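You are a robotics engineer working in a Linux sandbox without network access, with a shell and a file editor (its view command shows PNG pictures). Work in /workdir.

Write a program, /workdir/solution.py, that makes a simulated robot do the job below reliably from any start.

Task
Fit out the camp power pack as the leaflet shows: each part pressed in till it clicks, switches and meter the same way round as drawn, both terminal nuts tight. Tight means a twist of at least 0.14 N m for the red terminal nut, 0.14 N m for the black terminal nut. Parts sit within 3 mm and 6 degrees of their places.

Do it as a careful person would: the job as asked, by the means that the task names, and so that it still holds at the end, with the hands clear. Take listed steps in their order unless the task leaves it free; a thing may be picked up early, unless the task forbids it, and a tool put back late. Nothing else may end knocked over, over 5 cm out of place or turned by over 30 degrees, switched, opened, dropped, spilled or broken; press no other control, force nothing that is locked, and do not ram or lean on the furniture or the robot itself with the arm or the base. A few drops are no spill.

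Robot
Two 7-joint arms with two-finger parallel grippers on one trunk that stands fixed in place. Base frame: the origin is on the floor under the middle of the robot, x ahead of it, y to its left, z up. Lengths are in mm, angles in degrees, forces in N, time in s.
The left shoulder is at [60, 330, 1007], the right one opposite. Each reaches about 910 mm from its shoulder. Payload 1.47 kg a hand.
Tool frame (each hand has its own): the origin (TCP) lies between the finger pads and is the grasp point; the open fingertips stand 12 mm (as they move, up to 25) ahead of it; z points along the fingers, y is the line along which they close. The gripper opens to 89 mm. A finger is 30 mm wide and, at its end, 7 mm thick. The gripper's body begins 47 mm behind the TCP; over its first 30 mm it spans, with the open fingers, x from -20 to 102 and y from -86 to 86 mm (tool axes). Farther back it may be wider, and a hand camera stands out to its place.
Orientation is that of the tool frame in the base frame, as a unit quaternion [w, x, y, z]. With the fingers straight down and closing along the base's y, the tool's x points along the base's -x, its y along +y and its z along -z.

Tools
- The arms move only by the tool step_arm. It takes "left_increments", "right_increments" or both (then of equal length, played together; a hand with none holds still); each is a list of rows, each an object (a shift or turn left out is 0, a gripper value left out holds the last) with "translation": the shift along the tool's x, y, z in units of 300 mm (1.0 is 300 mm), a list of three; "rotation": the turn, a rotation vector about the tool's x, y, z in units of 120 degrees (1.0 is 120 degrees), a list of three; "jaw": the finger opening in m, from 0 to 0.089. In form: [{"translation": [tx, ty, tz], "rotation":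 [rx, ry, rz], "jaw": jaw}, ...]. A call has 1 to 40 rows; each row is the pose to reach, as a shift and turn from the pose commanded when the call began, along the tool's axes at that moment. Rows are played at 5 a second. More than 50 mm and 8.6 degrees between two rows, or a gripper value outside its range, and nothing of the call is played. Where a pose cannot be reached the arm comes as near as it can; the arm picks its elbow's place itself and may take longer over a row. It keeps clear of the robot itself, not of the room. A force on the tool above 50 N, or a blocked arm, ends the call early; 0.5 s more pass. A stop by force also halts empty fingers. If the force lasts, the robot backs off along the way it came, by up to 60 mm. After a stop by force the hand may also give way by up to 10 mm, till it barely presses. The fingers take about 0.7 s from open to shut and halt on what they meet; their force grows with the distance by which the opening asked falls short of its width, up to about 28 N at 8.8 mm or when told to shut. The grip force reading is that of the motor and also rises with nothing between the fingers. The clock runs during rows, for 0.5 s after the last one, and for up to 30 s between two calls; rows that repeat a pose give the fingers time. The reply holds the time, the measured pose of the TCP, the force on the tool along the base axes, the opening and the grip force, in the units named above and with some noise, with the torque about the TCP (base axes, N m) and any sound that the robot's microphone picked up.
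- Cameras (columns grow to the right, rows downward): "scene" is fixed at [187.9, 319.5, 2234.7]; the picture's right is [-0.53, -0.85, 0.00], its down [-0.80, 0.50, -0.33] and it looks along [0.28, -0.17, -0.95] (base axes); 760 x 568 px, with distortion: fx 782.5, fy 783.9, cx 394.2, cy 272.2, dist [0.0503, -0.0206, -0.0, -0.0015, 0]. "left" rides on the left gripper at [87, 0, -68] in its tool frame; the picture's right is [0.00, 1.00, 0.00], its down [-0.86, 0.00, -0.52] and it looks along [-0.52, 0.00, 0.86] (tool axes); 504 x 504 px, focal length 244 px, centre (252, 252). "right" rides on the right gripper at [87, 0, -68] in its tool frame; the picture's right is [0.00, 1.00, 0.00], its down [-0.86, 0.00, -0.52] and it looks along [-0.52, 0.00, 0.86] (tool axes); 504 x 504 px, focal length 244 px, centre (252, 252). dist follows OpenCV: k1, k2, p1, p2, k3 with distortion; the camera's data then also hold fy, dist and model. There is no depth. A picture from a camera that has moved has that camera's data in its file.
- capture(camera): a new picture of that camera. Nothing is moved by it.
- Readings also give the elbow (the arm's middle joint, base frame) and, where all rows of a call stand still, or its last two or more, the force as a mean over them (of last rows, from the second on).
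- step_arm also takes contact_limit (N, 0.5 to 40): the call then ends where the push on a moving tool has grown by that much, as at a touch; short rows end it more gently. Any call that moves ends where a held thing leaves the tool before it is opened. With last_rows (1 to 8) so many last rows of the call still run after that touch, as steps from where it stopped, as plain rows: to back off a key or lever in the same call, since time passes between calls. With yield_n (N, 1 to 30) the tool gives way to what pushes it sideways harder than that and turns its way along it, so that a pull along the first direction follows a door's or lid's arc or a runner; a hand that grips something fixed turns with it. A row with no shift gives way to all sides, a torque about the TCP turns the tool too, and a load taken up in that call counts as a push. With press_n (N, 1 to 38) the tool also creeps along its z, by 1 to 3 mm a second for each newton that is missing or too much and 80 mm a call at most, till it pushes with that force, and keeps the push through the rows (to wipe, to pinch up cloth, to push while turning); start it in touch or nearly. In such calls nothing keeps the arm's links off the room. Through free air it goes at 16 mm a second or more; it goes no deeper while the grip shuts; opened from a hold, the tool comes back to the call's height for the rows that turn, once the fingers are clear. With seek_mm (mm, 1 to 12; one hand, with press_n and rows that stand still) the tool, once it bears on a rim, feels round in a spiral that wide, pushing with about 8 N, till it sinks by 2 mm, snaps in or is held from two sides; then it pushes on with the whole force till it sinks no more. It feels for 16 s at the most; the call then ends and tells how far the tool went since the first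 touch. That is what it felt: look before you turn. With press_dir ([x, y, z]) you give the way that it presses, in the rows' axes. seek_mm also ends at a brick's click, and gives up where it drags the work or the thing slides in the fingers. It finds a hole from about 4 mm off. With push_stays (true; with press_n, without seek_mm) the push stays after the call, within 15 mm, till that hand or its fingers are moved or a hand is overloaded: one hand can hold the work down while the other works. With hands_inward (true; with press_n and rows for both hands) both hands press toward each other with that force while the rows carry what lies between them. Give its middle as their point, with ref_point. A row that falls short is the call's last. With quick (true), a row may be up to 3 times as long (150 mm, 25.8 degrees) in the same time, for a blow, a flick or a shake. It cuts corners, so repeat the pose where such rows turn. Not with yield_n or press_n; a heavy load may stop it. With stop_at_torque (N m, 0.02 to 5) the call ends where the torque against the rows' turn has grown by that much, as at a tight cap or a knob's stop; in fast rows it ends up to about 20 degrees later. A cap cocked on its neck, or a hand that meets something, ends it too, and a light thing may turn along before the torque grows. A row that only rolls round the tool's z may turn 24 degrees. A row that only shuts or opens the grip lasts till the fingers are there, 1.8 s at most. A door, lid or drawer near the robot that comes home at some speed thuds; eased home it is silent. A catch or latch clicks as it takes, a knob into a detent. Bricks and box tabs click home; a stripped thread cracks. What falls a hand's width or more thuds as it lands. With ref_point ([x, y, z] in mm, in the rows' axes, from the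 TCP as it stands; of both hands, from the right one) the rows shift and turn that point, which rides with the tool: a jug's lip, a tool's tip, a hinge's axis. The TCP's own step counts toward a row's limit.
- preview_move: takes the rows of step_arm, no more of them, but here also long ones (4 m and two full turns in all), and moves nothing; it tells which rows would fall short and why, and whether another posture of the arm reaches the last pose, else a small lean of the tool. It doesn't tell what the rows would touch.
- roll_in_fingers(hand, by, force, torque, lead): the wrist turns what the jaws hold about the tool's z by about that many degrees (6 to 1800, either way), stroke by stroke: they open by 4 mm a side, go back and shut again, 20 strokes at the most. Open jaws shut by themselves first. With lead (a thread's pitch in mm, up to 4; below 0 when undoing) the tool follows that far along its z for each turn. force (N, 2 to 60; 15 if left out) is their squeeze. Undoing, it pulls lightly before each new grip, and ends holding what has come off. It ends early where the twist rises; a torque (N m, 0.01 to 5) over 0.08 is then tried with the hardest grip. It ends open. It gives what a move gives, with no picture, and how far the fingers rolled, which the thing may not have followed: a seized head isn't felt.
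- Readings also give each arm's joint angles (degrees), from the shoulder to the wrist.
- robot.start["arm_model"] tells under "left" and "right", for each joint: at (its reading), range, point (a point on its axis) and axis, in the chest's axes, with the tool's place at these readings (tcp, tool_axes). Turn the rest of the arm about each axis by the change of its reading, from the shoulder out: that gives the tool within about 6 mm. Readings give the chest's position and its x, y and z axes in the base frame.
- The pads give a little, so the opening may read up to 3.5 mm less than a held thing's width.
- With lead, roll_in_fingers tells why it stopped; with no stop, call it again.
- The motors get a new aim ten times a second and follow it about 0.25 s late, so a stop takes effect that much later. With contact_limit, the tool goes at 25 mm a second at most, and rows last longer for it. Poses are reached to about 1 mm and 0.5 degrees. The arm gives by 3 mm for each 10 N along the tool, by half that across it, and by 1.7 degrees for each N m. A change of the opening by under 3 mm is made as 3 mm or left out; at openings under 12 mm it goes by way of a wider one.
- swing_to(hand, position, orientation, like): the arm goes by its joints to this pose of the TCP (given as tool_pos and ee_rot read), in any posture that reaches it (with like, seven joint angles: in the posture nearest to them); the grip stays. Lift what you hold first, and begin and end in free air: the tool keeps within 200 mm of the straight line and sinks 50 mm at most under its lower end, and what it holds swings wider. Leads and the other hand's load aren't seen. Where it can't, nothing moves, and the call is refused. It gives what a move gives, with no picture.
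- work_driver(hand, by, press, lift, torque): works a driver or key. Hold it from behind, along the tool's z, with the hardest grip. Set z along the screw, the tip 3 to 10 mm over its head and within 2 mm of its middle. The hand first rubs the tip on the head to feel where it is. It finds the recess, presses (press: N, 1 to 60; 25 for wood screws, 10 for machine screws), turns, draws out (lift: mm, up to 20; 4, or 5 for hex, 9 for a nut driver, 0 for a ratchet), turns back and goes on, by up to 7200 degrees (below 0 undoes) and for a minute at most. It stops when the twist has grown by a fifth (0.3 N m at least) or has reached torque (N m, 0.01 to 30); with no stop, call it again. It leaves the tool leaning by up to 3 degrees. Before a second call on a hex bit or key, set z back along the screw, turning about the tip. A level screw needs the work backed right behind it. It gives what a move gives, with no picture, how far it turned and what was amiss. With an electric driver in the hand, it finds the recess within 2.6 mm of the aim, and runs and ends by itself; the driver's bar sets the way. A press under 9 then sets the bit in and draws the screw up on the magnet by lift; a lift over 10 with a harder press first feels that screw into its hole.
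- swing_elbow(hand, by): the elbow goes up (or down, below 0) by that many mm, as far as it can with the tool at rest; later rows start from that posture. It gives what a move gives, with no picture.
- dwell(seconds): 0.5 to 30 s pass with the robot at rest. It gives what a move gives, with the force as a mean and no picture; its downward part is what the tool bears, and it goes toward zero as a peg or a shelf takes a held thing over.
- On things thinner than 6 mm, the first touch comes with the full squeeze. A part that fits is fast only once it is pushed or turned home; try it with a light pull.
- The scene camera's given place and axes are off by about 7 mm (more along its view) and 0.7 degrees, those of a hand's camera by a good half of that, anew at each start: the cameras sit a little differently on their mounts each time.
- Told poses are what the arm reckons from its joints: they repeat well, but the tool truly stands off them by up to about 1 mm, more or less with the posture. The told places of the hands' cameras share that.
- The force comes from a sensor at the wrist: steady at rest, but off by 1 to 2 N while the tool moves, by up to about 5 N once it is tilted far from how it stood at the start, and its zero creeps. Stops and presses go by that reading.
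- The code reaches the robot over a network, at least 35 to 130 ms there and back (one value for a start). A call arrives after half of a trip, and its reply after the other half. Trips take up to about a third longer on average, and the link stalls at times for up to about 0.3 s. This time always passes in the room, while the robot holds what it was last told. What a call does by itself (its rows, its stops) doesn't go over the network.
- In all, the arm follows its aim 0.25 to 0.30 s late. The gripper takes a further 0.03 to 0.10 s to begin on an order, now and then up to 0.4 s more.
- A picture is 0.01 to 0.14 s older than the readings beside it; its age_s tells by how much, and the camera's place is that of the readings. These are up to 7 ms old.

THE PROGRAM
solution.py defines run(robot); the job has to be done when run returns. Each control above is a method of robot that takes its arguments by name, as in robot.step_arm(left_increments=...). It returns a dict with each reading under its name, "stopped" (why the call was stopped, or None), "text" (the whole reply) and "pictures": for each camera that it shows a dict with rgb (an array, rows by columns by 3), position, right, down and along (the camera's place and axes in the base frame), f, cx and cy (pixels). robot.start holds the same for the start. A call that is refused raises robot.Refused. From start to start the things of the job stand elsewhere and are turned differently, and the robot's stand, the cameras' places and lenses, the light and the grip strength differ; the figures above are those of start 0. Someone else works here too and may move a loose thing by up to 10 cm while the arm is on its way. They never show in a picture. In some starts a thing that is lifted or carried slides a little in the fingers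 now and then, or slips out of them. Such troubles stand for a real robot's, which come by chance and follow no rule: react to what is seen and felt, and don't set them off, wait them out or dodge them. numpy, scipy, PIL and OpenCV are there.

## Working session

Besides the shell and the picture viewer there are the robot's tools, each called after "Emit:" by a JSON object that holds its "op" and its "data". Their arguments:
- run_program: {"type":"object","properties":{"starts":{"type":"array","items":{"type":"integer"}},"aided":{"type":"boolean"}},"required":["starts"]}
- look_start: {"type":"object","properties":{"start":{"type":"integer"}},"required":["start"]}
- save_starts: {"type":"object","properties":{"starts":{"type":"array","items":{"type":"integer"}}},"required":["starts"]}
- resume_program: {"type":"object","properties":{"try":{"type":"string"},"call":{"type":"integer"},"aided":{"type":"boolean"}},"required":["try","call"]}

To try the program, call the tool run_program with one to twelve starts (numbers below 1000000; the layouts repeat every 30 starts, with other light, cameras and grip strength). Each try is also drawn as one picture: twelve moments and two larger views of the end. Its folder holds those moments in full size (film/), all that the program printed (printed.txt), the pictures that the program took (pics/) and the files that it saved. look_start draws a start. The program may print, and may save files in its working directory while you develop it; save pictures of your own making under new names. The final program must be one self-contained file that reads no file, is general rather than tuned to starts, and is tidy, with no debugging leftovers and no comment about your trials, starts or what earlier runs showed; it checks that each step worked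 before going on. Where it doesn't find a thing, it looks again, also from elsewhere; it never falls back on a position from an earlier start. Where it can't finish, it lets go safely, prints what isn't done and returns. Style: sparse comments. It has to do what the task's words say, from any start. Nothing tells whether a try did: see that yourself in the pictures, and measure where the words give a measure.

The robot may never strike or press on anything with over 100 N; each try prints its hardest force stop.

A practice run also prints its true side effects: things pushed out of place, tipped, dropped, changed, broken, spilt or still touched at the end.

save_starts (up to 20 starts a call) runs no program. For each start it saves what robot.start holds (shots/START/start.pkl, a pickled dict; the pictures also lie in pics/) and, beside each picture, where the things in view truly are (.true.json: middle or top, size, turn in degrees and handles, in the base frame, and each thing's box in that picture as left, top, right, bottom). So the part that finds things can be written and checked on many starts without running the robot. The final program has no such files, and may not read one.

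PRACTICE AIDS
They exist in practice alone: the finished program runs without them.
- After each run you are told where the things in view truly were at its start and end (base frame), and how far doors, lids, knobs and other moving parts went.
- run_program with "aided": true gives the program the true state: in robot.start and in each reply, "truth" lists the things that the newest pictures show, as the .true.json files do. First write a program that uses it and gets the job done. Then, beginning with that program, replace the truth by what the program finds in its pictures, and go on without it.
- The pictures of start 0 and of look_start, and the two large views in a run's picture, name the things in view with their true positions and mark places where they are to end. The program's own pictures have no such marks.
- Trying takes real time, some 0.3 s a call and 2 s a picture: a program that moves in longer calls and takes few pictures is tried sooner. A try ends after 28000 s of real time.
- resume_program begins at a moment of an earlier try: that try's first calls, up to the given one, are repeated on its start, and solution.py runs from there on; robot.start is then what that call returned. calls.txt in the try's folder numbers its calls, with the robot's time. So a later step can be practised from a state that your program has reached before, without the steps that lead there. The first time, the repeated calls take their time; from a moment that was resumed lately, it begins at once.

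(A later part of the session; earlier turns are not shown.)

```bash
cd /workdir; cat src/i_plan.py; cat dev/log.py dev/x_survey.py dev/build.py
```

```text
# ---------------------------------------------------------------- planning

STAND_OFF = 75.0
PLAY = (14.0, 7.0)


def mouth(kind):
    """Height of a part's origin over the face where it first meets its place."""
    return {NUT: 17.0, COVER: 17.0}.get(kind, 0.0)


class Planner(Mover):
    """Chooses hands, grasps and the way from the table to a place on the pack."""

    def __init__(self, robot):
        super().__init__(robot)
        self.site, self.known = None, {}

    def aim_at(self, x, y):
        self.site, self.known = shift(x, y), {}

    def remembered(self, key, work):
            self.known[key] = work()

    def rate(self, hand, poses, openings, skip=None, margin=0.0, back=STAND_OFF):
        """Costs of tool poses that are come at along the fingers, and the postures that far back."""
        arm, poses = self.arms[hand], np.asarray(poses)
        q, cost = np.zeros((len(poses), 7)), np.full(len(poses), np.inf)
        k = np.flatnonzero(np.linalg.norm(poses[:, :3, 3] - 200 * poses[:, :3, 2] - arm.shoulder, axis=1) < 780)
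        q[k], cost[k] = arm.solve(poses[k])
        k = np.flatnonzero(np.isfinite(cost))
        if len(k):
            links = arm.links(q[k])
            q[k], strain = arm.solve(poses[k] @ shift(z=-back), q[k])
            openings = np.broadcast_to(openings, len(poses))[k]
            hands = moved(np.array([hand_blocks(round(o, 1), back) for o in openings]), poses[k])
            tips = clearance(hands[:, :4], self.world.obstacles(skip, TABLE - 20), 15 + margin) - margin - 1
            rest = clearance(np.concatenate([hands[:, 4:], links], 1), self.world.obstacles(skip), 30 + margin) - margin - 3
            cost[k] = np.where((tips > 0) & (rest > 0), np.maximum(cost[k], strain) + 2 * np.exp(-np.abs(tips) / 2.5)
                               + 2 * np.exp(-np.abs(rest) / 6), np.inf)
        return q, cost

    def detour(self, hand, poses):
        """A cost for leaving the hand's present pose."""
        return np.array([min(3.0, d / 25 + a / 15) for d, a in (gap(self.tool(hand), T) for T in poses)])

    def seating(self, hand, kind, grasps, widths):
        """Costs and postures of fitting a part held in each of these ways, for each way round."""
        seats = self.world.pack @ self.site @ shift(z=-kind.sink) @ symmetries(kind)
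        poses = np.array([seats @ G for G in grasps]).reshape(-1, 4, 4)
        q, cost = self.rate(hand, poses, np.repeat(widths, len(seats)) + 9, back=kind.sink + mouth(kind) + 15)
        q, cost = q.reshape(len(grasps), -1, 7), cost.reshape(len(grasps), -1)
        if kind is NUT:
            cost = cost + np.where(self.strokes(q, cost) >= 45, 150 / np.maximum(self.strokes(q, cost), 1), np.inf)
        return q, cost

    @staticmethod
    def strokes(q, cost):
        """How far the hand can turn clockwise from each way round."""
        free = (cost < cost.min(1, keepdims=True) + 2.0)
        free = free & np.roll(free, 1, 1) & (np.abs(q - np.roll(q, 1, 1)).max(2) < 30)
        return 15 * np.cumprod([np.roll(free, k, 1) for k in range(16)], 0).sum(0)

    def head_costs(self, hand, kind):
        """The cost of fitting a part with each head grasp."""
        grasps = head_grasps(kind)
        return self.remembered((hand, kind), lambda: [g.cost for g in grasps] + self.seating(
            hand, kind, [g.pose for g in grasps], [g.width for g in grasps])[1].min(1))

    def station(self, grasps, openings):
        """Where a part passes best between hands at these poses in its frame: cost, pose, postures."""
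        a, b = (grasps[h][:3, 2] for h in HANDS)
        if not 30 < angle(a, b) < 165:
            return np.inf, None, None
        frame = np.column_stack([unit(np.cross(b - a, -a - b)), unit(b - a), unit(-a - b)]).T
        spots, drop = self.remembered("stations", self.stations)
        turns = [rot(EZ, yaw) @ rot(EY, pitch) @ frame for yaw in (0, 30, -30) for pitch in (0, -20)]
        X = np.array([pose(R, spot) for spot in spots for R in turns])
        cost, q = np.repeat(drop, len(turns)), {}
        for hand in HANDS:
            k = np.flatnonzero(np.isfinite(cost))
            q[hand] = np.zeros((len(X), 7))
            q[hand][k], more = self.rate(hand, X[k] @ grasps[hand], openings[hand], margin=22)
            cost[k] += more
        for k in np.argsort(cost)[:10]:
            if np.isfinite(cost[k]):
                arms = {h: self.arms[h].links(q[h][k][None]) for h in HANDS}
                if clearance(arms["left"], arms["right"][0])[0] > 40:
                    return cost[k], X[k], {h: q[h][k] for h in HANDS}
        return np.inf, None, None

    def stations(self):
        """Spots for a handover, and a cost for the fall that a part could take from each."""
        spots = np.array(list(itertools.product(range(300, 620, 75), range(-280, 281, 80), (835, 885, 940))), float)
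        spots = spots[(self.world.within(spots) > 70) & (clearance(
            np.array([[block(p - 30, p + 30)] for p in spots]), self.world.obstacles()) > 22)]
        over_pack = np.all(np.abs(apply(inv(self.world.pack), spots)[:, :2]) < (190, 130), axis=1)
        cost = (spots[:, 2] - 835) / 120 + 0.6 * over_pack + np.abs(spots[:, 1]) / 600
        order = np.argsort(cost)
        order = np.r_[order[~over_pack[order]][:24], order[over_pack[order]][:8]]
        return spots[order], cost[order]

    def passing(self, giver, kind, grasp, width, stay=False):
        """The best way to hand over a part held at `grasp`: cost, the taker's grasp, pose, postures."""
        taker = other(giver)
        heads = [g.turned(S) for g in head_grasps(kind) for S in symmetries(kind)]
        cost = np.repeat(self.head_costs(taker, kind), kind.turns or 24)
        reaching = moved(np.array([hand_blocks(round(g.width + 12, 1), 40.0) for g in heads]),
                         np.array([g.pose for g in heads]))
        apart = clearance(reaching, moved(hand_blocks(round(width + 8, 1), 40.0), grasp), 15.0)
        cost = np.where(apart > 0.3, cost + 3 * np.exp(-np.abs(apart) / 3), np.inf)
        if stay:
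            X = self.tool(giver) @ inv(grasp)
            poses = np.array([X @ g.pose for g in heads])
            here = cost + self.detour(taker, poses @ shift(z=-STAND_OFF))
            k = np.argmin(here)
            if here[k] < cost.min() + 2.5 and np.isfinite(self.arms[taker].solve(poses[k], self.joints(taker))[1][0]):
                return here[k], heads[k], X, None
        best = (np.inf, None, None, None)
        for k in np.argsort(cost)[:5]:
            if cost[k] + 2 < best[0]:
                more, X, q = self.station({giver: grasp, taker: heads[k].pose},
                                          {giver: width + 8, taker: heads[k].width + 12})
                if cost[k] + more < best[0]:
                    best = (cost[k] + more, heads[k], X, q)
        return best

    def leads(self, hand, thing, every_way=True):
        """Grasps of a resting part that lead on to its place, each with a function for the cost of the rest."""
        kind = thing.kind
        if thing.pose[2, 2] > 0.9:
            return [(g.turned(S), lambda cost=cost: cost) for g, cost in zip(head_grasps(kind), self.head_costs(hand, kind))
                    for S in symmetries(kind)[:None if every_way else 1] if np.isfinite(cost)]
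        if not np.isfinite(self.head_costs(other(hand), kind).min()):
            return []
        return [(g, lambda g=g: g.cost + self.remembered((hand, g), lambda: self.passing(hand, kind, g.pose, g.width)[0]) / 2)
                for g in table_grasps(kind, thing.rest, True)]

    def picks(self, hand, thing, grasps, stay):
        """For each grasp: the cost of taking the thing so, the opening to come with and the posture."""
        poses = np.array([thing.pose @ g.pose for g in grasps])
        widths = np.array([g.width for g in grasps])
        q, cost = self.rate(hand, np.repeat(poses, 2, 0), (widths[:, None] + PLAY).ravel())
        narrow = cost.reshape(-1, 2).argmin(1)
        k = 2 * np.arange(len(grasps)) + narrow
        eyes = (poses @ shift(z=-STAND_OFF) @ LENS)[:, :3, 3]
        slant = np.degrees(np.arccos(unit(eyes - thing.middle)[:, 2]))
        blind = first_hit(moved(PACK.blocks[:1], self.world.pack), thing.middle, eyes - thing.middle) < 1
        cost = cost[k] + ramp(slant, 35, 70) * 1.5 + 1.5 * blind
        if stay:
            cost = cost + (self.detour(hand, poses @ shift(z=-STAND_OFF)) if hand == stay else 3.0)
        return cost, widths + np.array(PLAY)[narrow], q[k]

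    def direct_plan(self, thing, stay=None):
        """The best pick from which a part goes on to its place without being put down."""
        options = []
        for hand in HANDS:
            leads = self.leads(hand, thing)
            if leads:
                costs, openings, q = self.picks(hand, thing, [g for g, _ in leads], stay)
                options += [(Plan(cost, thing, hand, g, opening, posture), then)
                            for cost, (g, then), opening, posture in zip(costs, leads, openings, q) if np.isfinite(cost)]
        best = Plan(np.inf)
        for plan, then in sorted(options, key=lambda option: option[0].cost + option[0].grasp.cost):
            if plan.cost + plan.grasp.cost + 1.5 * (thing.pose[2, 2] < 0.9) < best.cost:
                plan.cost += then()
                best = min(best, plan, key=lambda p: p.cost)
        return best

    def free_spots(self, thing):
        """Spots on the table with room for a thing, and a cost for each."""
        spots = square((450, 0, TABLE), 16, 45.0).reshape(-1, 3)
        spots = spots[self.world.within(spots) > 45 + thing.kind.radius]
        r = min(thing.kind.radius, 40)
        room = clearance(np.array([[block(p + (-r, -r, 2), p + (r, r, 30))] for p in spots]),
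                         self.world.obstacles(thing, TABLE - 100), 50.0)
        return spots[room > 15], 1.5 * ramp(room[room > 15], 50, 15)

    def shift_plan(self, thing, stay=None, aside=None):
        """The best way to put a thing down elsewhere: where it can be taken on from, or away from a spot."""
        kind, rest = thing.kind, thing.kind.rests[thing.rest]
        grasps = table_grasps(kind, thing.rest, False)
        starts = sorted((Plan(cost + g.cost, thing, hand, g, opening, posture) for hand in HANDS
                         for g, cost, opening, posture in zip(grasps, *self.picks(hand, thing, grasps, stay))
                         if np.isfinite(cost)), key=lambda p: p.cost)
        starts = [p for hand in HANDS for p in [p for p in starts if p.hand == hand][:6]]
        if not starts:
            return Plan(np.inf)
        spots, cost = self.free_spots(thing)
        reach = {h: np.linalg.norm((spots - self.arms[h].shoulder)[:, :2], axis=1) for h in HANDS}
        cost = cost + np.linalg.norm(spots - thing.middle, axis=1) / 500
        cost[np.min([reach[p.hand] for p in starts], 0) > 770] = np.inf
        best = Plan(np.inf)
        for hand in HANDS:
            leads = [] if aside is not None else self.leads(hand, thing, False)
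            leads = sorted(((then(), k) for k, (g, then) in enumerate(leads) if g.cost < 2.2 or thing.pose[2, 2] > 0.9))[:3]
            if aside is None and not (leads and np.isfinite(leads[0][0])):
                continue
            score = cost + ramp(reach[hand], 600, 780) * 3 + np.where(reach[hand] > 780, np.inf, 0)
            if aside is not None:
                score = score + 9 * ramp(np.linalg.norm(spots - aside, axis=1), 150, 100)
            chosen = np.array([k for k in np.argsort(score)[:20] if np.isfinite(score[k])], int)
            targets = np.array([pose(rot(EZ, yaw), spots[k]) @ rest for k in chosen for yaw in range(0, 360, 30)])
            if not len(targets):
                continue
            after = np.repeat(score[chosen] if aside is not None else cost[chosen], 12)
            after = after + np.where(clearance(moved(kind.shape.blocks, targets),
                                               self.world.obstacles(thing, TABLE - 100)) > 15, 0, np.inf)
            if aside is None:
                held = [self.leads(hand, thing, False)[k][0] for _, k in leads]
                after = after + np.min([more + self.rate(hand, targets @ g.pose, g.width + PLAY[0], thing)[1]
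                                        for g, (more, _) in zip(held, leads)], 0)
            for plan in starts:
                ways = symmetries(kind) if thing.pose[2, 2] > 0.9 else [np.eye(4)]
                order = np.argsort(after + self.far_from(plan.hand, targets))[:max(4, 48 // len(ways))]
                ends = np.array([targets[k] @ S for k in order for S in ways])
                total = plan.cost + np.repeat(after[order], len(ways)) + 0.7 * self.rate(
                    plan.hand, ends @ plan.grasp.pose, plan.grasp.width + PLAY[0], thing)[1]
                if total.min() + 2 < best.cost:
                    best = Plan(total.min() + 2, thing, plan.hand, plan.grasp, plan.opening, plan.q, ends[np.argmin(total)])
        return best

    def far_from(self, hand, poses):
        return 4 * ramp(np.linalg.norm((poses[:, :3, 3] - self.arms[hand].shoulder)[:, :2], axis=1), 640, 790)

    def plan(self, things, stay=None):
        """The next pick that brings one of these parts nearer to its place."""
        best = min((self.direct_plan(t, stay) for t in things), key=lambda p: p.cost)
        if best.cost > 7.5:
            best = min([best] + [self.shift_plan(t, stay) for t in things], key=lambda p: p.cost)
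        return best


class Plan:
    """A pick; with a target, the thing is only to be put down there."""

    def __init__(self, cost, thing=None, hand=None, grasp=None, opening=None, q=None, target=None):
        self.cost, self.thing, self.hand, self.grasp = cost, thing, hand, grasp
        self.opening, self.q, self.target = opening, q, target

    @property
    def pose(self):
        return self.thing.pose @ self.grasp.pose
import pickle, time
LOG = []
T0 = time.time()
_call = Body.call
TRACE = open("trace.txt", "w", buffering=1)
CALLS = [0]
np.set_printoptions(suppress=True, precision=2, linewidth=200)


def note(*a):
    print(*a, file=TRACE)


def _logged(self, name, **arguments):
    try:
        reply = _call(self, name, **arguments)
    except self.robot.Refused as e:
        note("REFUSED", name, e)
        raise
    CALLS[0] += 1
    if name == "capture":
        picture = dict(reply["pictures"][arguments["camera"]])
        picture["rgb"] = cv2.imencode(".png", picture["rgb"])[1].tobytes()
        LOG.append((arguments["camera"], picture, {k: v for k, v in self.now.items() if k not in ("pictures", "text")}))
        note(f"   {CALLS[0]} picture #{len(LOG) - 1} {arguments['camera']}")
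    elif name != "dwell":
        hand = arguments.get("hand") or ("left" if "left_increments" in arguments else "right")
        extra = {k: v for k, v in arguments.items() if not k.endswith("increments") and k not in ("hand", "camera", "position", "orientation", "like", "press_dir")}
        text = [l for l in reply.get("text", "").splitlines() if not l.startswith(("left", "right", "time_s", "chest", "truth", "stop"))]
        rest = {k: v for k, v in reply.items() if not k.startswith(("left_", "right_", "time_s", "chest", "truth", "text", "pictures", "stopped"))}
        note(f"   {CALLS[0]} [{self.now['time_s']:.0f}|{time.time() - T0:.0f}] {'' if name == 'step_arm' else name[:5]} {hand[0]} {extra or ''} p={self.now[hand + '_tool_pos']} f={self.now[hand + '_ft_force']} "
             f"o={self.now[hand + '_opening']}/{self.now[hand + '_gripper_force']} q={np.round(self.joints(hand)).astype(int).tolist()} {'TOUCH' if 'as much as was asked' in (reply['stopped'] or '') else reply['stopped'] or ''} {' | '.join(text)[:500]}")
    return reply


Body.call = _logged


def save_log():
    pickle.dump(LOG, open("log.pkl", "wb"))
    print("real time", round(time.time() - T0))
def survey(m):
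    views = [View(m.robot.start["pictures"][h], m.cameras[h], m.tool(h), np.concatenate([m.blocks(h)[:9], m.blocks(other(h))])) for h in HANDS]
    pack, score = find_pack(views)
    pack = calibrate(views, pack, (6, 4, 3))
    m.world.pack = pack
    for hand in ("right", "left"):
        m.park(other(hand))
        s = -1 if hand == "left" else 1
        arm = m.arms[hand]
        out = heading(pack[:3, 3] - arm.shoulder)
        ahead = heading(pack[:3, 1])
        v = []
        v.append(m.look(hand, apply(pack, (s * 40, 60, 0)), 400, (ahead, out), (31, 40)))
        v.append(m.look(hand, apply(pack, (s * 40, 0, 0)), 230, (out + 90, out + 60, out + 40), (31, 20, 10)))
        v.append(m.look(hand, apply(pack, (s * 40, 30, 0)), 250, (out + 150, out + 180), (0, -10, -20)))
        v.append(m.look(hand, apply(pack, (s * 60, -20, 0)), 170, (out - 90, out - 60, out - 40), (31, 20, 10)))
        for x, y, d in ((70, 150, 350), (60, -190, 300), (280, -130, 300), (300, 110, 300), (510, 90, 300), (520, -130, 300)):
            v.append(m.look(hand, apply(pack, (s * x, y, -85)), d, ahead + np.array([0, 25, -25, 50, -50, 90, -90, 180]), (31, 42, 18, 5)))
        note(hand, [x is not None for x in v])


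def run(robot):
    m = Mover(robot)
    try:
        survey(m)
    finally:
        save_log()
import sys,glob
def source(extra=(),mods=None):
    files=sorted(glob.glob('/workdir/src/*.py'))
    if mods: files=[f for f in files if f.split('/')[-1][0] in mods]
    return ''.join(open(f).read() for f in files)+''.join('\n\n'+open('/workdir/dev/'+e).read() for e in extra)
if __name__=='__main__':
    mods=sys.argv[1] if sys.argv[1]!='all' else None
    s=source(sys.argv[2:],mods); compile(s,'solution.py','exec'); open('/workdir/solution.py','w').write(s); print(len(s.splitlines()),'lines')
```

```bash
cd /workdir; cat dev/off.py dev/t_stock.py dev/t_plan.py dev/t_why.py dev/pics.py dev/tr.sh dev/t_show.py
```

```text
from build import *; from geo import start, truth; import time, pickle, sys, glob
from sheet import sheet, up
exec(source())
np.set_printoptions(suppress=True,precision=2,linewidth=170)
def load_views(run,body=None):
    n=int(run.split('start')[1]); s=start(n%30)
    class R: start=s
    b=body or Mover(R); vs=[]
    for hand,pic,now in pickle.load(open(f'/workdir/runs/{run}/log.pkl','rb')):
        pic=dict(pic); pic['rgb']=cv2.imdecode(np.frombuffer(pic['rgb'],np.uint8),1); b.now.update(now)
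        v=View(pic,b.cameras[hand],b.tool(hand),np.concatenate([b.blocks(hand)[:9],b.blocks(other(hand))])); v.hand=hand; v.now=now; vs.append(v)
    return b,vs
def overlay(v,items,k=2,crop=None):
    im=up(v.rgb,k).copy()
    for shape,T,paint in items:
        for p in Outline(v,shape,T,paint).uv: cv2.circle(im,tuple(np.round(((p+.5)*k-.5)*16).astype(int)),10,(0,255,255),-1,cv2.LINE_AA,4)
    if crop is not None:
        c=np.clip(v.project(crop[0]).round().astype(int),crop[1],504-crop[1]); h=crop[1]
        im=im[(c[1]-h)*k:(c[1]+h)*k,(c[0]-h)*k:(c[0]+h)*k]
    return im
def lying(kind, xy, yaw, rest=0):
    T = kind.rests[rest]
    h = heading(T[:3, 2]) if abs(T[2, 2]) < 0.9 else 0
    return pose(rot(EZ, yaw - h), (*xy, TABLE)) @ T
def true_things(n):
    out=[]
    for t in truth(n%30):
        w=t['name'].split()
        kind,col={'fuse':(FUSE,w[0]),'module':(SWITCH,w[0]),'relay':(RELAY,'grey'),'meter':(METER,'white'),'outlet':(USB,'blue') if w[0]=='usb' else (LIGHTER,'black')}[w[-1]]
        out.append(Thing(kind,col,lying(kind,t['centre'][:2],t['yaw']+(180 if t['tilt']>45 else 0))))
    return out
def surveyed(run):
    import os
    b,vs=load_views(run); n=int(run.split('start')[1]); f=f'/tmp/cal_{run}.pkl'
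    half=len(vs)//2
    if not os.path.exists(f):
        pack=pickle.load(open('/workdir/dev/packs.pkl','rb'))[n%30]; cal=vs[0:4]+vs[half:half+4]
        pack=calibrate([vs[0],vs[half]],pack,(6,4,3)); pack=calibrate(cal,pack,(10,7,5,3,2,1.5))
        pickle.dump((pack,{h:b.cameras[h].offset for h in HANDS}),open(f,'wb'))
    pack,off=pickle.load(open(f,'rb')); b.world.pack=pack
    for h in HANDS:
        b.cameras[h].offset=off[h]; px=[]
        for v in vs:
            if v.hand==h:
                v.nudge=np.zeros(3); v.update()
                g=np.stack(np.meshgrid(np.arange(-560,560,10.),np.arange(-180,200,10.),-85.),-1).reshape(-1,3)
                uv=v.project(apply(pack,g)); uv=uv[v.inside(uv,4)].round().astype(int); hid=v.hidden|v.mask([apply(pack,PACK.points)],4)
                uv=uv[~hid[uv[:,1],uv[:,0]]]; px.append(v.rgb[uv[:,1],uv[:,0]])
        b.cameras[h].grey=np.median(np.vstack(px),0)
    for v in vs: v.update()
    return b,vs
def prepared(run):
    b,vs=surveyed(run); w=b.world; learn_grey(vs,w.pack); w.table,w.leaflet,_=find_table(vs,w.pack); return b,vs
def compare(things,n):
    errs=[]; bad=[]
    for t in true_things(n):
        c=[x for x in things if np.linalg.norm(x.middle[:2]-t.middle[:2])<15]
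        if len(c)!=1 or c[0].kind is not t.kind or c[0].colour!=t.colour or abs(c[0].pose[2,2]-t.pose[2,2])>.2: bad.append((str(t),[str(x) for x in c],t.middle.round())); continue
        x=c[0]; d=x.middle[:2]-t.middle[:2]
        if t.kind.turns and t.pose[2,2]>.9: a=wrap((heading(x.pose[:3,0])-heading(t.pose[:3,0]))*t.kind.turns)/t.kind.turns
        elif t.kind.turns: a=wrap(heading(x.pose[:3,2])-heading(t.pose[:3,2]))
        else: a=0
        errs.append((np.linalg.norm(d),abs(a),str(t)))
    return errs,bad
KINDS={k.name:k for k in KIT}
def load_world(n,w=None):
    d=pickle.load(open(f'/workdir/dev/worlds/{n%30}.pkl','rb')); things=[]
    for k,c,T,f in d['things']:
        t=Thing(KINDS[k],c,T); t.fit=f; things.append(t)
    if w is not None: w.pack,w.leaflet,w.table,w.things=d['pack'],d['leaflet'],d['table'],things
    return things
def crops(sights,t,count=3,size=200,text=None):
    out=[]
    for s in best_sights(sights,t.middle,30,count=count):
        v=s.view; h=int(np.clip(1.9*t.kind.radius*v.f/np.linalg.norm(t.middle-v.eye),16,200)); k=size/(2*h)
        c=np.clip(v.project(t.middle).round().astype(int),h,504-h); im=np.clip(s.image*170,0,255).astype(np.uint8); im[s.hidden]=im[s.hidden]*(.7,.7,1)
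        im=cv2.resize(im[c[1]-h:c[1]+h,c[0]-h:c[0]+h],(size,size),interpolation=cv2.INTER_CUBIC)
        for p in Outline(v,t.kind.shape,t.pose,t.colour).uv: cv2.circle(im,tuple(np.round(((p-c+h+.5)*k-.5)*16).astype(int)),9,(0,255,255),-1,cv2.LINE_AA,4)
        cv2.putText(im,text or f'{t} {t.fit:.2f}',(2,14),0,.45,(255,255,0),1); out.append(im)
    return out+[np.zeros((size,size,3),np.uint8)]*(count-len(out))
from off import *
from collections import Counter
want=Counter([f'{c} {k.name}' for k,c,_,_ in STEPS]+['wood rack','wood block'])
for n in map(int,sys.argv[2:]):
    run=f'{sys.argv[1]}_start{n}'; b,vs=prepared(run); w=b.world; t=time.time()
    sights=[Sight(v,w) for v in vs]
    things=discover(sights,apply(w.pack,(0,100,0)),660); errs,bad=compare(things,n); got=Counter(map(str,things))
    print(n,f'{time.time()-t:.0f}s','missing',dict(want-got),'extra',dict(got-want),'bad',bad,'max %.1f mm %s, %.1f deg %s'%(max(errs)[0],max(errs)[2],*max((e[1],e[2]) for e in errs)),'lowfit',sorted((round(float(t.fit),2),str(t)) for t in things)[:2],'share',min((round(float(t.share),2),str(t)) for t in things),flush=True)
    pickle.dump(dict(pack=w.pack,leaflet=w.leaflet,table=w.table,things=[(t.kind.name,t.colour,t.pose,t.fit) for t in things]),open(f'/workdir/dev/worlds/{n%30}.pkl','wb'))
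from off import *
def world_for(n,m):
    import os
    w=m.world
    if os.path.exists(f'/workdir/dev/worlds/{n}.pkl'): load_world(n,w); return
    w.pack=pickle.load(open('/workdir/dev/packs.pkl','rb'))[n]; w.things=true_things(n); P=w.pack
    w.things+=[Thing(RACK,'wood',P@shift(-328,-105,-85)@RACK.rests[0]),Thing(BLOCK,'wood',P@shift(395,65,-85)@BLOCK.rests[0])]
    w.leaflet=P@shift(0,300,-80)@pose(rot(EX,60)); w.table=apply(P,[(-644,-208,-85),(644,-208,-85),(644,400,-85),(-644,400,-85)])
if __name__=='__main__':
  for n in map(int,sys.argv[1:]):
    class R: start=start(n)
    m=Planner(R); world_for(n,m); w=m.world; t0=time.time(); out=[]
    for kind,col,x,y in STEPS:
        m.aim_at(x,y); c=[t for t in w.loose() if t.kind is kind and t.colour==col]
        if c:
            p=m.plan(c); txt=''
            if p.target is not None:
                txt=f'{p.hand[0]}{p.cost:.0f}>'; p.thing.pose=p.target; p=m.plan([p.thing])
            if not np.isfinite(p.cost): txt+='FAIL(%s %s)'%(c[0],apply(inv(w.pack),c[0].middle)[:2].round()); t=c[0]
            else: txt+=f'{p.hand[0]}{p.cost:.1f}'+('!' if p.target is not None else ''); t=p.thing
            out.append(kind.name[:2]+':'+txt)
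        else: t=Thing(kind,col,None); w.things.append(t)
        t.pose=w.pack@shift(x,y,-kind.sink); t.fitted=True
    print(n,f'{time.time()-t0:.0f}s',' '.join(out),flush=True)
from t_plan import *
def draw(w,t,size=300,half=150,extra=None):
    im=np.full((size,size,3),200,np.uint8); c=t.middle; k=size/2/half
    def px(P): return np.int32(np.round(np.c_[-(P[:,1]-c[1])*k+size/2,-(P[:,0]-c[0])*k+size/2]*16))
    B=[(b,(90,90,90)) for b in w.obstacles()[3:]]+[(b,(255,0,0)) for b in t.blocks()]
    for b,col in B: cv2.fillConvexPoly(im,cv2.convexHull(px(block_corners(b))),col,cv2.LINE_AA,4)
    if extra is not None:
        for b in extra: cv2.polylines(im,[cv2.convexHull(px(block_corners(b)))],True,(0,0,255),1,cv2.LINE_AA,4)
    return im
if __name__=='__main__':
  ims=[]
  for a in sys.argv[1:]:
    n,i=map(int,a.split(':'))
    class R: start=start(n)
    m=Planner(R); world_for(n,m); w=m.world
    for j,(kind,col,x,y) in enumerate(STEPS[:i+1]):
        m.aim_at(x,y); c=[t for t in w.loose() if t.kind is kind and t.colour==col]
        if not c: continue
        t=m.plan(c).thing if len(c)>1 else c[0]; t=t or c[0]
        if j<i: t.pose=w.pack@shift(x,y,-kind.sink); t.fitted=True
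    print(a,t,t.middle.round(),'pack',w.pack[:2,3].round(),'yaw',round(heading(t.pose[:3,2 if t.pose[2,2]<.9 else 0])),[(h,round(np.linalg.norm((t.middle-m.arms[h].shoulder)[:2]))) for h in HANDS])
    G=table_grasps(kind,t.rest,False); P=np.array([t.pose@g.pose for g in G])
    free=[min(clearance(moved(hand_blocks(g.width+7,75.),T)[None,:4],w.obstacles(None,TABLE-20))[0]-1,clearance(moved(hand_blocks(g.width+7,75.),T)[None,4:],w.obstacles())[0]-3) for g,T in zip(G,P)]
    for h in HANDS:
        s=m.arms[h].solve(P)[1]; print('  ',h,len(G),'ik',np.isfinite(s).sum(),'free',(np.array(free)>0).sum(),'best free with ik',max([round(f,1) for f,x in zip(free,s) if np.isfinite(x)],default=None),'seat',m.head_costs(h,kind).min().round(1))
    ims.append(draw(w,t))
  sheet(ims,4,'/tmp/a.png')
import sys,pickle,cv2,numpy as np
from sheet import *
L=load(sys.argv[1]); idx=[int(a) for a in sys.argv[2].split(',')] if ',' in sys.argv[2] or ':' not in sys.argv[2] else list(range(*[int(a) for a in sys.argv[2].split(':')]))
crop=len(sys.argv)>4
ims=[]
for i in idx:
    if i>=len(L): continue
    im=cv2.imdecode(np.frombuffer(L[i][1]['rgb'],np.uint8),1)
    if crop: im=up(im[170:422,126:378],1.5)
    im=np.ascontiguousarray(im[::-1,::-1]); cv2.putText(im,str(i),(4,20),0,.7,(0,255,255),2); ims.append(im)
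sheet(ims,int(sys.argv[3]),'/tmp/a.png')
#!/bin/bash
# compact trace: tr.sh RUN FROM TO
sed -n "${2:-1},${3:-\$}p" /workdir/runs/$1/trace.txt | sed -E "s/ \{[\"'](left|right|stops|fingers).*$//; s/(left|right) joints allow[^]]*\]//; s/\| stops so far[^|]*//; s/stops so far[^|]*//; s/, 'press_dir'[^]]*\]//; s/ q=\[[^]]*\]//; s/\(.* hand\): the force on the tool changed.*got/TOUCH/; s/'//g; s/step_ //; s/^ +//" | cut -c1-170
from off import *
ims=[]
for n in map(int,sys.argv[3:]):
    b,vs=prepared(f'{sys.argv[1]}_start{n}'); sights=[Sight(v,b.world) for v in vs]; things=load_world(n); tr=true_things(n)
    for t in things:
        near=[x for x in tr if np.linalg.norm(x.middle-t.middle)<15]
        odd=near and (near[0].kind is not t.kind or gap(near[0].pose,t.pose)[1]>10 and t.kind is FUSE and abs(wrap(heading(near[0].pose[:3,2])-heading(t.pose[:3,2])))>8)
        if t.fit<float(sys.argv[2]) or odd or (t.kind is BLOCK and sum(x.kind is BLOCK for x in things)>1): ims+=crops(sights,t,text=f'{n} {t} {t.fit:.2f}')
sheet(ims,9,'/tmp/a.png')
```

```bash
cd /workdir; cat dev/x_phys.py dev/x_e3.py dev/x_e4.py
```

```text
def lying(kind, xy, yaw, rest=0):
    T = kind.rests[rest]
    h = heading(T[:3, 2]) if abs(T[2, 2]) < 0.9 else 0
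    return pose(rot(EZ, yaw - h), (*xy, TABLE)) @ T


def setup(robot):
    m = Mover(robot)
    m.cameras["left"].offset = np.array([-3.3138, -.051, 6.4029, .0052, .0027, -.0066])
    m.cameras["right"].offset = np.array([-.8258, -3.7159, 4.7645, -.0021, -.0032, -.0009])
    for c in m.cameras.values():
        c.grey = np.array([144, 143, 142.])
    w = m.world
    w.pack = pose(rot(EZ, -89.94), (404.6, -50, 825))
    P = dict(nut=Thing(NUT, "black", lying(NUT, (240, -443), 0)), lighter=Thing(LIGHTER, "black", lying(LIGHTER, (283, -355), 0)),
             usb=Thing(USB, "blue", lying(USB, (582, -478), 68)),
             fuse=Thing(FUSE, "red", lying(FUSE, (391, 191), 78)), switch=Thing(SWITCH, "green", lying(SWITCH, (366, 443), 163)),
             relay=Thing(RELAY, "grey", lying(RELAY, (401, -317), 176)), key=Thing(KEY, "red", lying(KEY, (511, -553.6), -29.3)),
             cover=Thing(COVER, "clear", lying(COVER, (463.6, 235.1), -83.8)), rack=Thing(RACK, "wood", lying(RACK, (299, 275), 90)),
             block=Thing(BLOCK, "wood", lying(BLOCK, (470, -445), 0)))
    w.things = list(P.values())
    w.leaflet = pose(rot(EZ, -90) @ rot(EX, 52), (680, -50, 740))
    return m, P


def score(m, hand, poses, opening, skip, load=None):
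    q, strain = m.arms[hand].solve(poses)
    room = m.room(hand, poses, q, opening, m.world.obstacles(skip), load)
    return q, np.where(room > 0.5, strain, np.inf)


def pick(m, hand, thing, grasps, syms):
    m.park(other(hand))
    opts = [(g, s) for g in grasps for s in syms]
    poses = np.array([thing.pose @ s @ g.pose for g, s in opts])
    q, cost = score(m, hand, poses, grasps[0].width + 14, thing)
    k = np.argmin(cost + [g.cost for g, s in opts])
    g, s = opts[k]
    thing.pose = thing.pose @ s
    note("PICK", thing, g.lean, g.area, cost[k], q[k])
    m.jaws(hand, 88)
    m.travel(hand, poses[k] @ shift(0, 0, -70))
    v = m.picture(hand)
    T = refine(lambda T: [Outline(v, thing.kind.shape, T, thing.colour)], thing.kind.shape, thing.pose, (3, 3, .1, .1, .1, 4), (10, 7, 4, 3, 2, 1.5))
    note("refined", gap(T, thing.pose), Outline(v, thing.kind.shape, T, thing.colour).support())
    thing.pose = T
    goal = T @ g.pose
    m.line(hand, goal @ shift(0, 0, -25), jaw=g.width + 14, hold=2)
    m.line(hand, goal @ shift(0, 0, -5), speed=100)
    m.line(hand, goal, contact_limit=6)
    m.jaws(hand, g.width - 12)
    held = inv(m.tool(hand)) @ thing.pose
    m.line(hand, m.tool(hand) @ shift(0, 0, -60), speed=120)
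    m.load[hand] = moved(thing.kind.shape.blocks, held)
    return g, inhand(m, hand, thing, held)


def inhand(m, hand, thing, held, v=None):
    v = v or m.picture(hand)
    T0 = v.tool @ held
    T = refine(lambda T: [Outline(v, thing.kind.shape, T, thing.colour)], thing.kind.shape, T0, (1.5, .15, 1.5, .3, 3, .3), (5, 4, 3, 2, 1.5), v.tool[:3, :3])
    d = inv(v.tool) @ T
    note("in hand", apply(d, thing.kind.shape.middle) - apply(held, thing.kind.shape.middle), turn_of(d[:3, :3] @ held[:3, :3].T), Outline(v, thing.kind.shape, T, thing.colour).support())
    return d


def place_of(m, kind, colour):
    x, y = [s[2:] for s in STEPS if s[0] is kind and s[1] == colour][-1]
    return m.world.pack @ shift(x, y, 0)


def insert(m, hand, thing, held, press=35):
    kind = thing.kind
    m.park(other(hand))
    place = place_of(m, kind, thing.colour)
    top = 17 if kind is NUT else 5 if kind is COVER else 0
    poses = np.array([place @ shift(z=top + 10) @ s @ inv(held) for s in symmetries(kind)])
    q, cost = m.arms[hand].solve(poses)
    k = np.argmin(cost)
    note("INSERT", thing, cost[k], q[k])
    m.travel(hand, poses[k], skip=thing)
    v = m.picture(hand)
    hid = v.hidden | v.mask([apply(v.tool @ held, s.points) for s in kind.shape.solids], 3)
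    pack = refine(lambda T: [Outline(v, PACK, T, hidden=hid)], PACK, m.world.pack, (2, 2, .5, .05, .05, .3), (4, 3, 2, 1.5))
    note("pack", pack[:3, 3] - m.world.pack[:3, 3], heading(pack[:3, 0]))
    held = inhand(m, hand, thing, held, v)
    place = pack @ inv(m.world.pack) @ place @ symmetries(kind)[k]
    depth = lambda: round(float(apply(inv(place) @ m.tool(hand) @ held, (0, 0, 0))[2]), 2)
    m.line(hand, place @ shift(z=top + 3) @ inv(held), speed=50)
    note("off", (inv(place) @ m.tool(hand) @ held)[:3, 3])
    m.line(hand, place @ shift(z=-30) @ inv(held), speed=12, contact_limit=5)
    note("depth", depth())
    if kind is NUT:
        for i in range(3):
            r = m.call("roll_in_fingers", hand=hand, by=1800, force=20, torque=0.22, lead=1.25)
            note("depth", depth(), m.now[hand + "_wrist_torque"])
            if r["stopped"]:
                break
    else:
        for n in (10, 15, 20, 25, 30, 36):
            down = (m.tool(hand)[:3, :3].T @ -EZ).tolist()
            r = m.call("step_arm", **{hand + "_increments": [{}] * 6}, press_n=n, press_dir=down)
            note("depth", n, depth())
        m.picture(hand)
        m.jaws(hand, m.opening(hand) + 12)
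    m.load[hand] = None
    m.line(hand, shift(z=50) @ m.tool(hand))
    m.picture(hand)
    thing.pose = place @ shift(z=-kind.sink)


def hand_over(m, giver, thing, held):
    taker = other(giver)
    kind = thing.kind
    G1 = inv(held)
    w1 = m.opening(giver)
    best = None
    for g in head_grasps(kind):
        if g.lean:
            continue
        for s in symmetries(kind):
            G2 = s @ g.pose
            apart = clearance(moved(hand_blocks(g.width + 14), np.array([G2, G2 @ shift(0, 0, -40)])), moved(hand_blocks(w1 + 4), G1)).min()
            note("apart", g.width, G2[:3, 0], apart)
            if apart < 1.5:
                continue
            G = {giver: G1, taker: G2}
            a, b = G["left"][:3, 2], G["right"][:3, 2]
            local = np.column_stack([unit(b - a), unit(-a - b), np.cross(unit(b - a), unit(-a - b))])
            X = np.array([pose(rot(EZ, yaw) @ rot(EY, roll) @ np.column_stack([EY, EZ, EX]) @ local.T, (400, -50, 960))
                          for yaw in (0, 20, -20) for roll in (0, -20, 20)])
            res = {h: m.arms[h].solve(X @ G[h]) for h in HANDS}
            cost = res["left"][1] + res["right"][1] + g.cost
            k = np.argmin(cost)
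            if best is None or cost[k] < best[0]:
                best = (cost[k], X[k], g, G2, {h: res[h][0][k] for h in HANDS})
    note("HANDOVER", best and (best[0], best[2].width, best[4]))
    _, X, g, G2, q = best
    m.travel(giver, X @ G1, q[giver], skip=thing)
    m.jaws(taker, 88)
    m.travel(taker, X @ G2 @ shift(0, 0, -75), skip=thing)
    held = inhand(m, giver, thing, held)
    v = m.picture(taker)
    X = m.tool(giver) @ held
    hid = v.mask(block_corners(v.robot[:9]), 2) | v.mask(block_corners(v.robot[9:13]), 1)
    T = refine(lambda T: [Outline(v, kind.shape, T, thing.colour, hidden=hid)], kind.shape, X, (1.5, 1.5, 1.5, 1, 1, 1), (4, 3, 2, 1.5))
    note("seen by the taker", T[:3, 3] - X[:3, 3], gap(T, X))
    goal = X @ G2
    m.line(taker, goal @ shift(0, 0, -25), jaw=g.width + 14, hold=2)
    m.line(taker, goal, contact_limit=5)
    note("short by", (inv(goal) @ m.tool(taker))[:3, 3], gap(goal, m.tool(taker)), "giver", (m.tool(giver) @ held)[:3, 3] - X[:3, 3])
    m.picture(taker)
    m.jaws(taker, max(0, g.width - 12))
    note("forces", m.force("left"), m.force("right"))
    new = inv(m.tool(taker)) @ m.tool(giver) @ held
    m.jaws(giver, w1 + 16)
    m.load[giver] = None
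    m.load[taker] = moved(kind.shape.blocks, new)
    m.line(giver, m.tool(giver) @ shift(0, 0, -70))
    return inhand(m, taker, thing, new)


def run(robot):
    m, P = setup(robot)
    try:
        for name, hand in PLAN:
            t = P[name]
            if t.pose[2, 2] > 0.9:
                g, held = pick(m, hand, t, [g for g in head_grasps(t.kind) if abs(g.lean) < 20] if name != "nut" else table_grasps(t, False), symmetries(t.kind) if name != "nut" else [np.eye(4)])
                insert(m, hand, t, held)
            else:
                g, held = pick(m, hand, t, table_grasps(t, True), [np.eye(4)])
                held = hand_over(m, hand, t, held)
                insert(m, other(hand), t, held)
    finally:
        save_log()


PLAN = [("usb", "right"), ("fuse", "left"), ("switch", "left"), ("relay", "right"), ("key", "right"), ("cover", "left"), ("nut", "right")]
STIFF = np.array([1500, 1500, 1000, 1000, 1000, 800, 800.])


def raw(m, hand, d, turn=(0, 0, 0), n=1, hold=0, **kw):
    R = m.tool(hand)[:3, :3]
    t, w = R.T @ np.array(d, float) / 300, R.T @ np.array(turn, float) / 120
    rows = [dict(translation=(t * k / n).tolist(), rotation=(w * k / n).tolist()) for k in range(1, n + 1)]
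    return m.call("step_arm", **{hand + "_increments": rows + rows[-1:] * hold}, **kw)


def give(m, hand):
    T, P, A = (a[0] for a in m.arms[hand].forward(m.joints(hand)[None]))
    J = np.c_[np.cross(A, T[:3, 3] - P) / 1000, A]
    C = J.T @ (J[:, :3] / STIFF[:, None])
    return np.vstack([C[:3] * 1000 + T[:3, :3] @ np.diag([.15, .15, .3]) @ T[:3, :3].T, np.degrees(C[3:])])


def bear(m, hand, F, zero):
    d = give(m, hand) @ (m.force(hand) - zero - F)
    r = raw(m, hand, d[:3], d[3:], n=2, hold=1)
    note("        F", F, "torque", m.now[hand + "_wrist_torque"], "tilt", turn_of(m.tool(hand)[:3, :3] @ R0[0].T))
    return "heard" in r["text"]


R0 = [None]


def run(robot):
    m = Body(robot)
    t = robot.start["time_s"]
    h = "right" if t < 150 else "left"
    R0[0] = m.tool(h)[:3, :3]
    try:
        if 290 < t < 300:
            raw(m, h, (0, 0, 5))
        zero = m.force(h)
        raw(m, h, (0, 0, -30), n=8, contact_limit=4)
        done = False
        for F in (5, 5, 8, 8, 8, 12, 12, 16, 16, 20, 20, 24, 24, 28, 28):
            z = m.tool(h)[2, 3]
            done = bear(m, h, F * EZ, zero)
            if done:
                break
            if m.force(h)[2] - zero[2] < 0.4 * F:
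                bear(m, h, 0 * EZ, zero)
                raw(m, h, (0, 0, -20), n=8, contact_limit=4)
        bear(m, h, 0 * EZ, zero)
        m.picture(h)
        m.jaws(h, m.opening(h) + 12)
        raw(m, h, (0, 0, 30))
        m.picture(h)
        if not done:
            m.jaws(h, 0)
            raw(m, h, (0, 0, -40), n=8, contact_limit=4)
            for F in (10, 15, 20, 25, 30, 35, 40):
                if bear(m, h, F * EZ, zero):
                    break
            bear(m, h, 0 * EZ, zero)
            raw(m, h, (0, 0, 30))
            m.jaws(h, 60)
            m.picture(h)
    finally:
        save_log()
def run(robot):
    m, P = setup(robot)
    h = "right"
    try:
        t = Thing(NUT, "red", lying(NUT, (498, -267), 0))
        m.world.things.append(t)
        g, held = pick(m, h, t, [g for g in table_grasps(t, False) if g.lean == 0], [np.eye(4)])
        place = place_of(m, NUT, "red")
        poses = np.array([place @ shift(z=27) @ s @ inv(held) for s in symmetries(NUT)])
        q, cost = m.arms[h].solve(poses)
        k = np.argmin(cost + np.abs(q[:, 6] + 60) / 100)
        m.travel(h, poses[k], skip=t)
        v = m.picture(h)
        place = place @ symmetries(NUT)[k] @ shift(0, 0, 0)
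        place[:3, 3] += (0.6, 0, 0.4)
        depth = lambda: (inv(place) @ m.tool(h) @ held)[:3, 3]
        m.line(h, place @ shift(z=21) @ inv(held), speed=50)
        zero = m.force(h)
        R0[0] = m.tool(h)[:3, :3]
        raw(m, h, (0, 0, -15), n=4, contact_limit=3)
        note("depth", depth())
        for F in (4, 4):
            bear(m, h, F * EZ, zero)
        note("depth", depth())
        for stroke in range(22):
            for part in range(2):
                r = raw(m, h, (0, 0, 0), (0, 0, -90), n=9, stop_at_torque=0.12)
                note("depth", stroke, depth(), m.now[h + "_wrist_torque"], heading(m.tool(h)[:3, 0]))
                if r["stopped"]:
                    break
            if r["stopped"]:
                break
            bear(m, h, 0 * EZ, zero)
            m.jaws(h, 38)
            if stroke in (0, 5):
                m.picture(h)
            raw(m, h, (0, 0, 0), (0, 0, 180), n=9)
            m.jaws(h, 15)
            bear(m, h, 3 * EZ, zero)
        m.picture(h)
        for k in range(10):
            raw(m, h, (0, 0, 0), (0, 0, -3), n=1, hold=2)
            note("depth", depth(), m.now[h + "_wrist_torque"], heading(m.tool(h)[:3, 0]))
        m.jaws(h, 45)
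        raw(m, h, (0, 0, 30))
        m.picture(h)
    finally:
        save_log()
```

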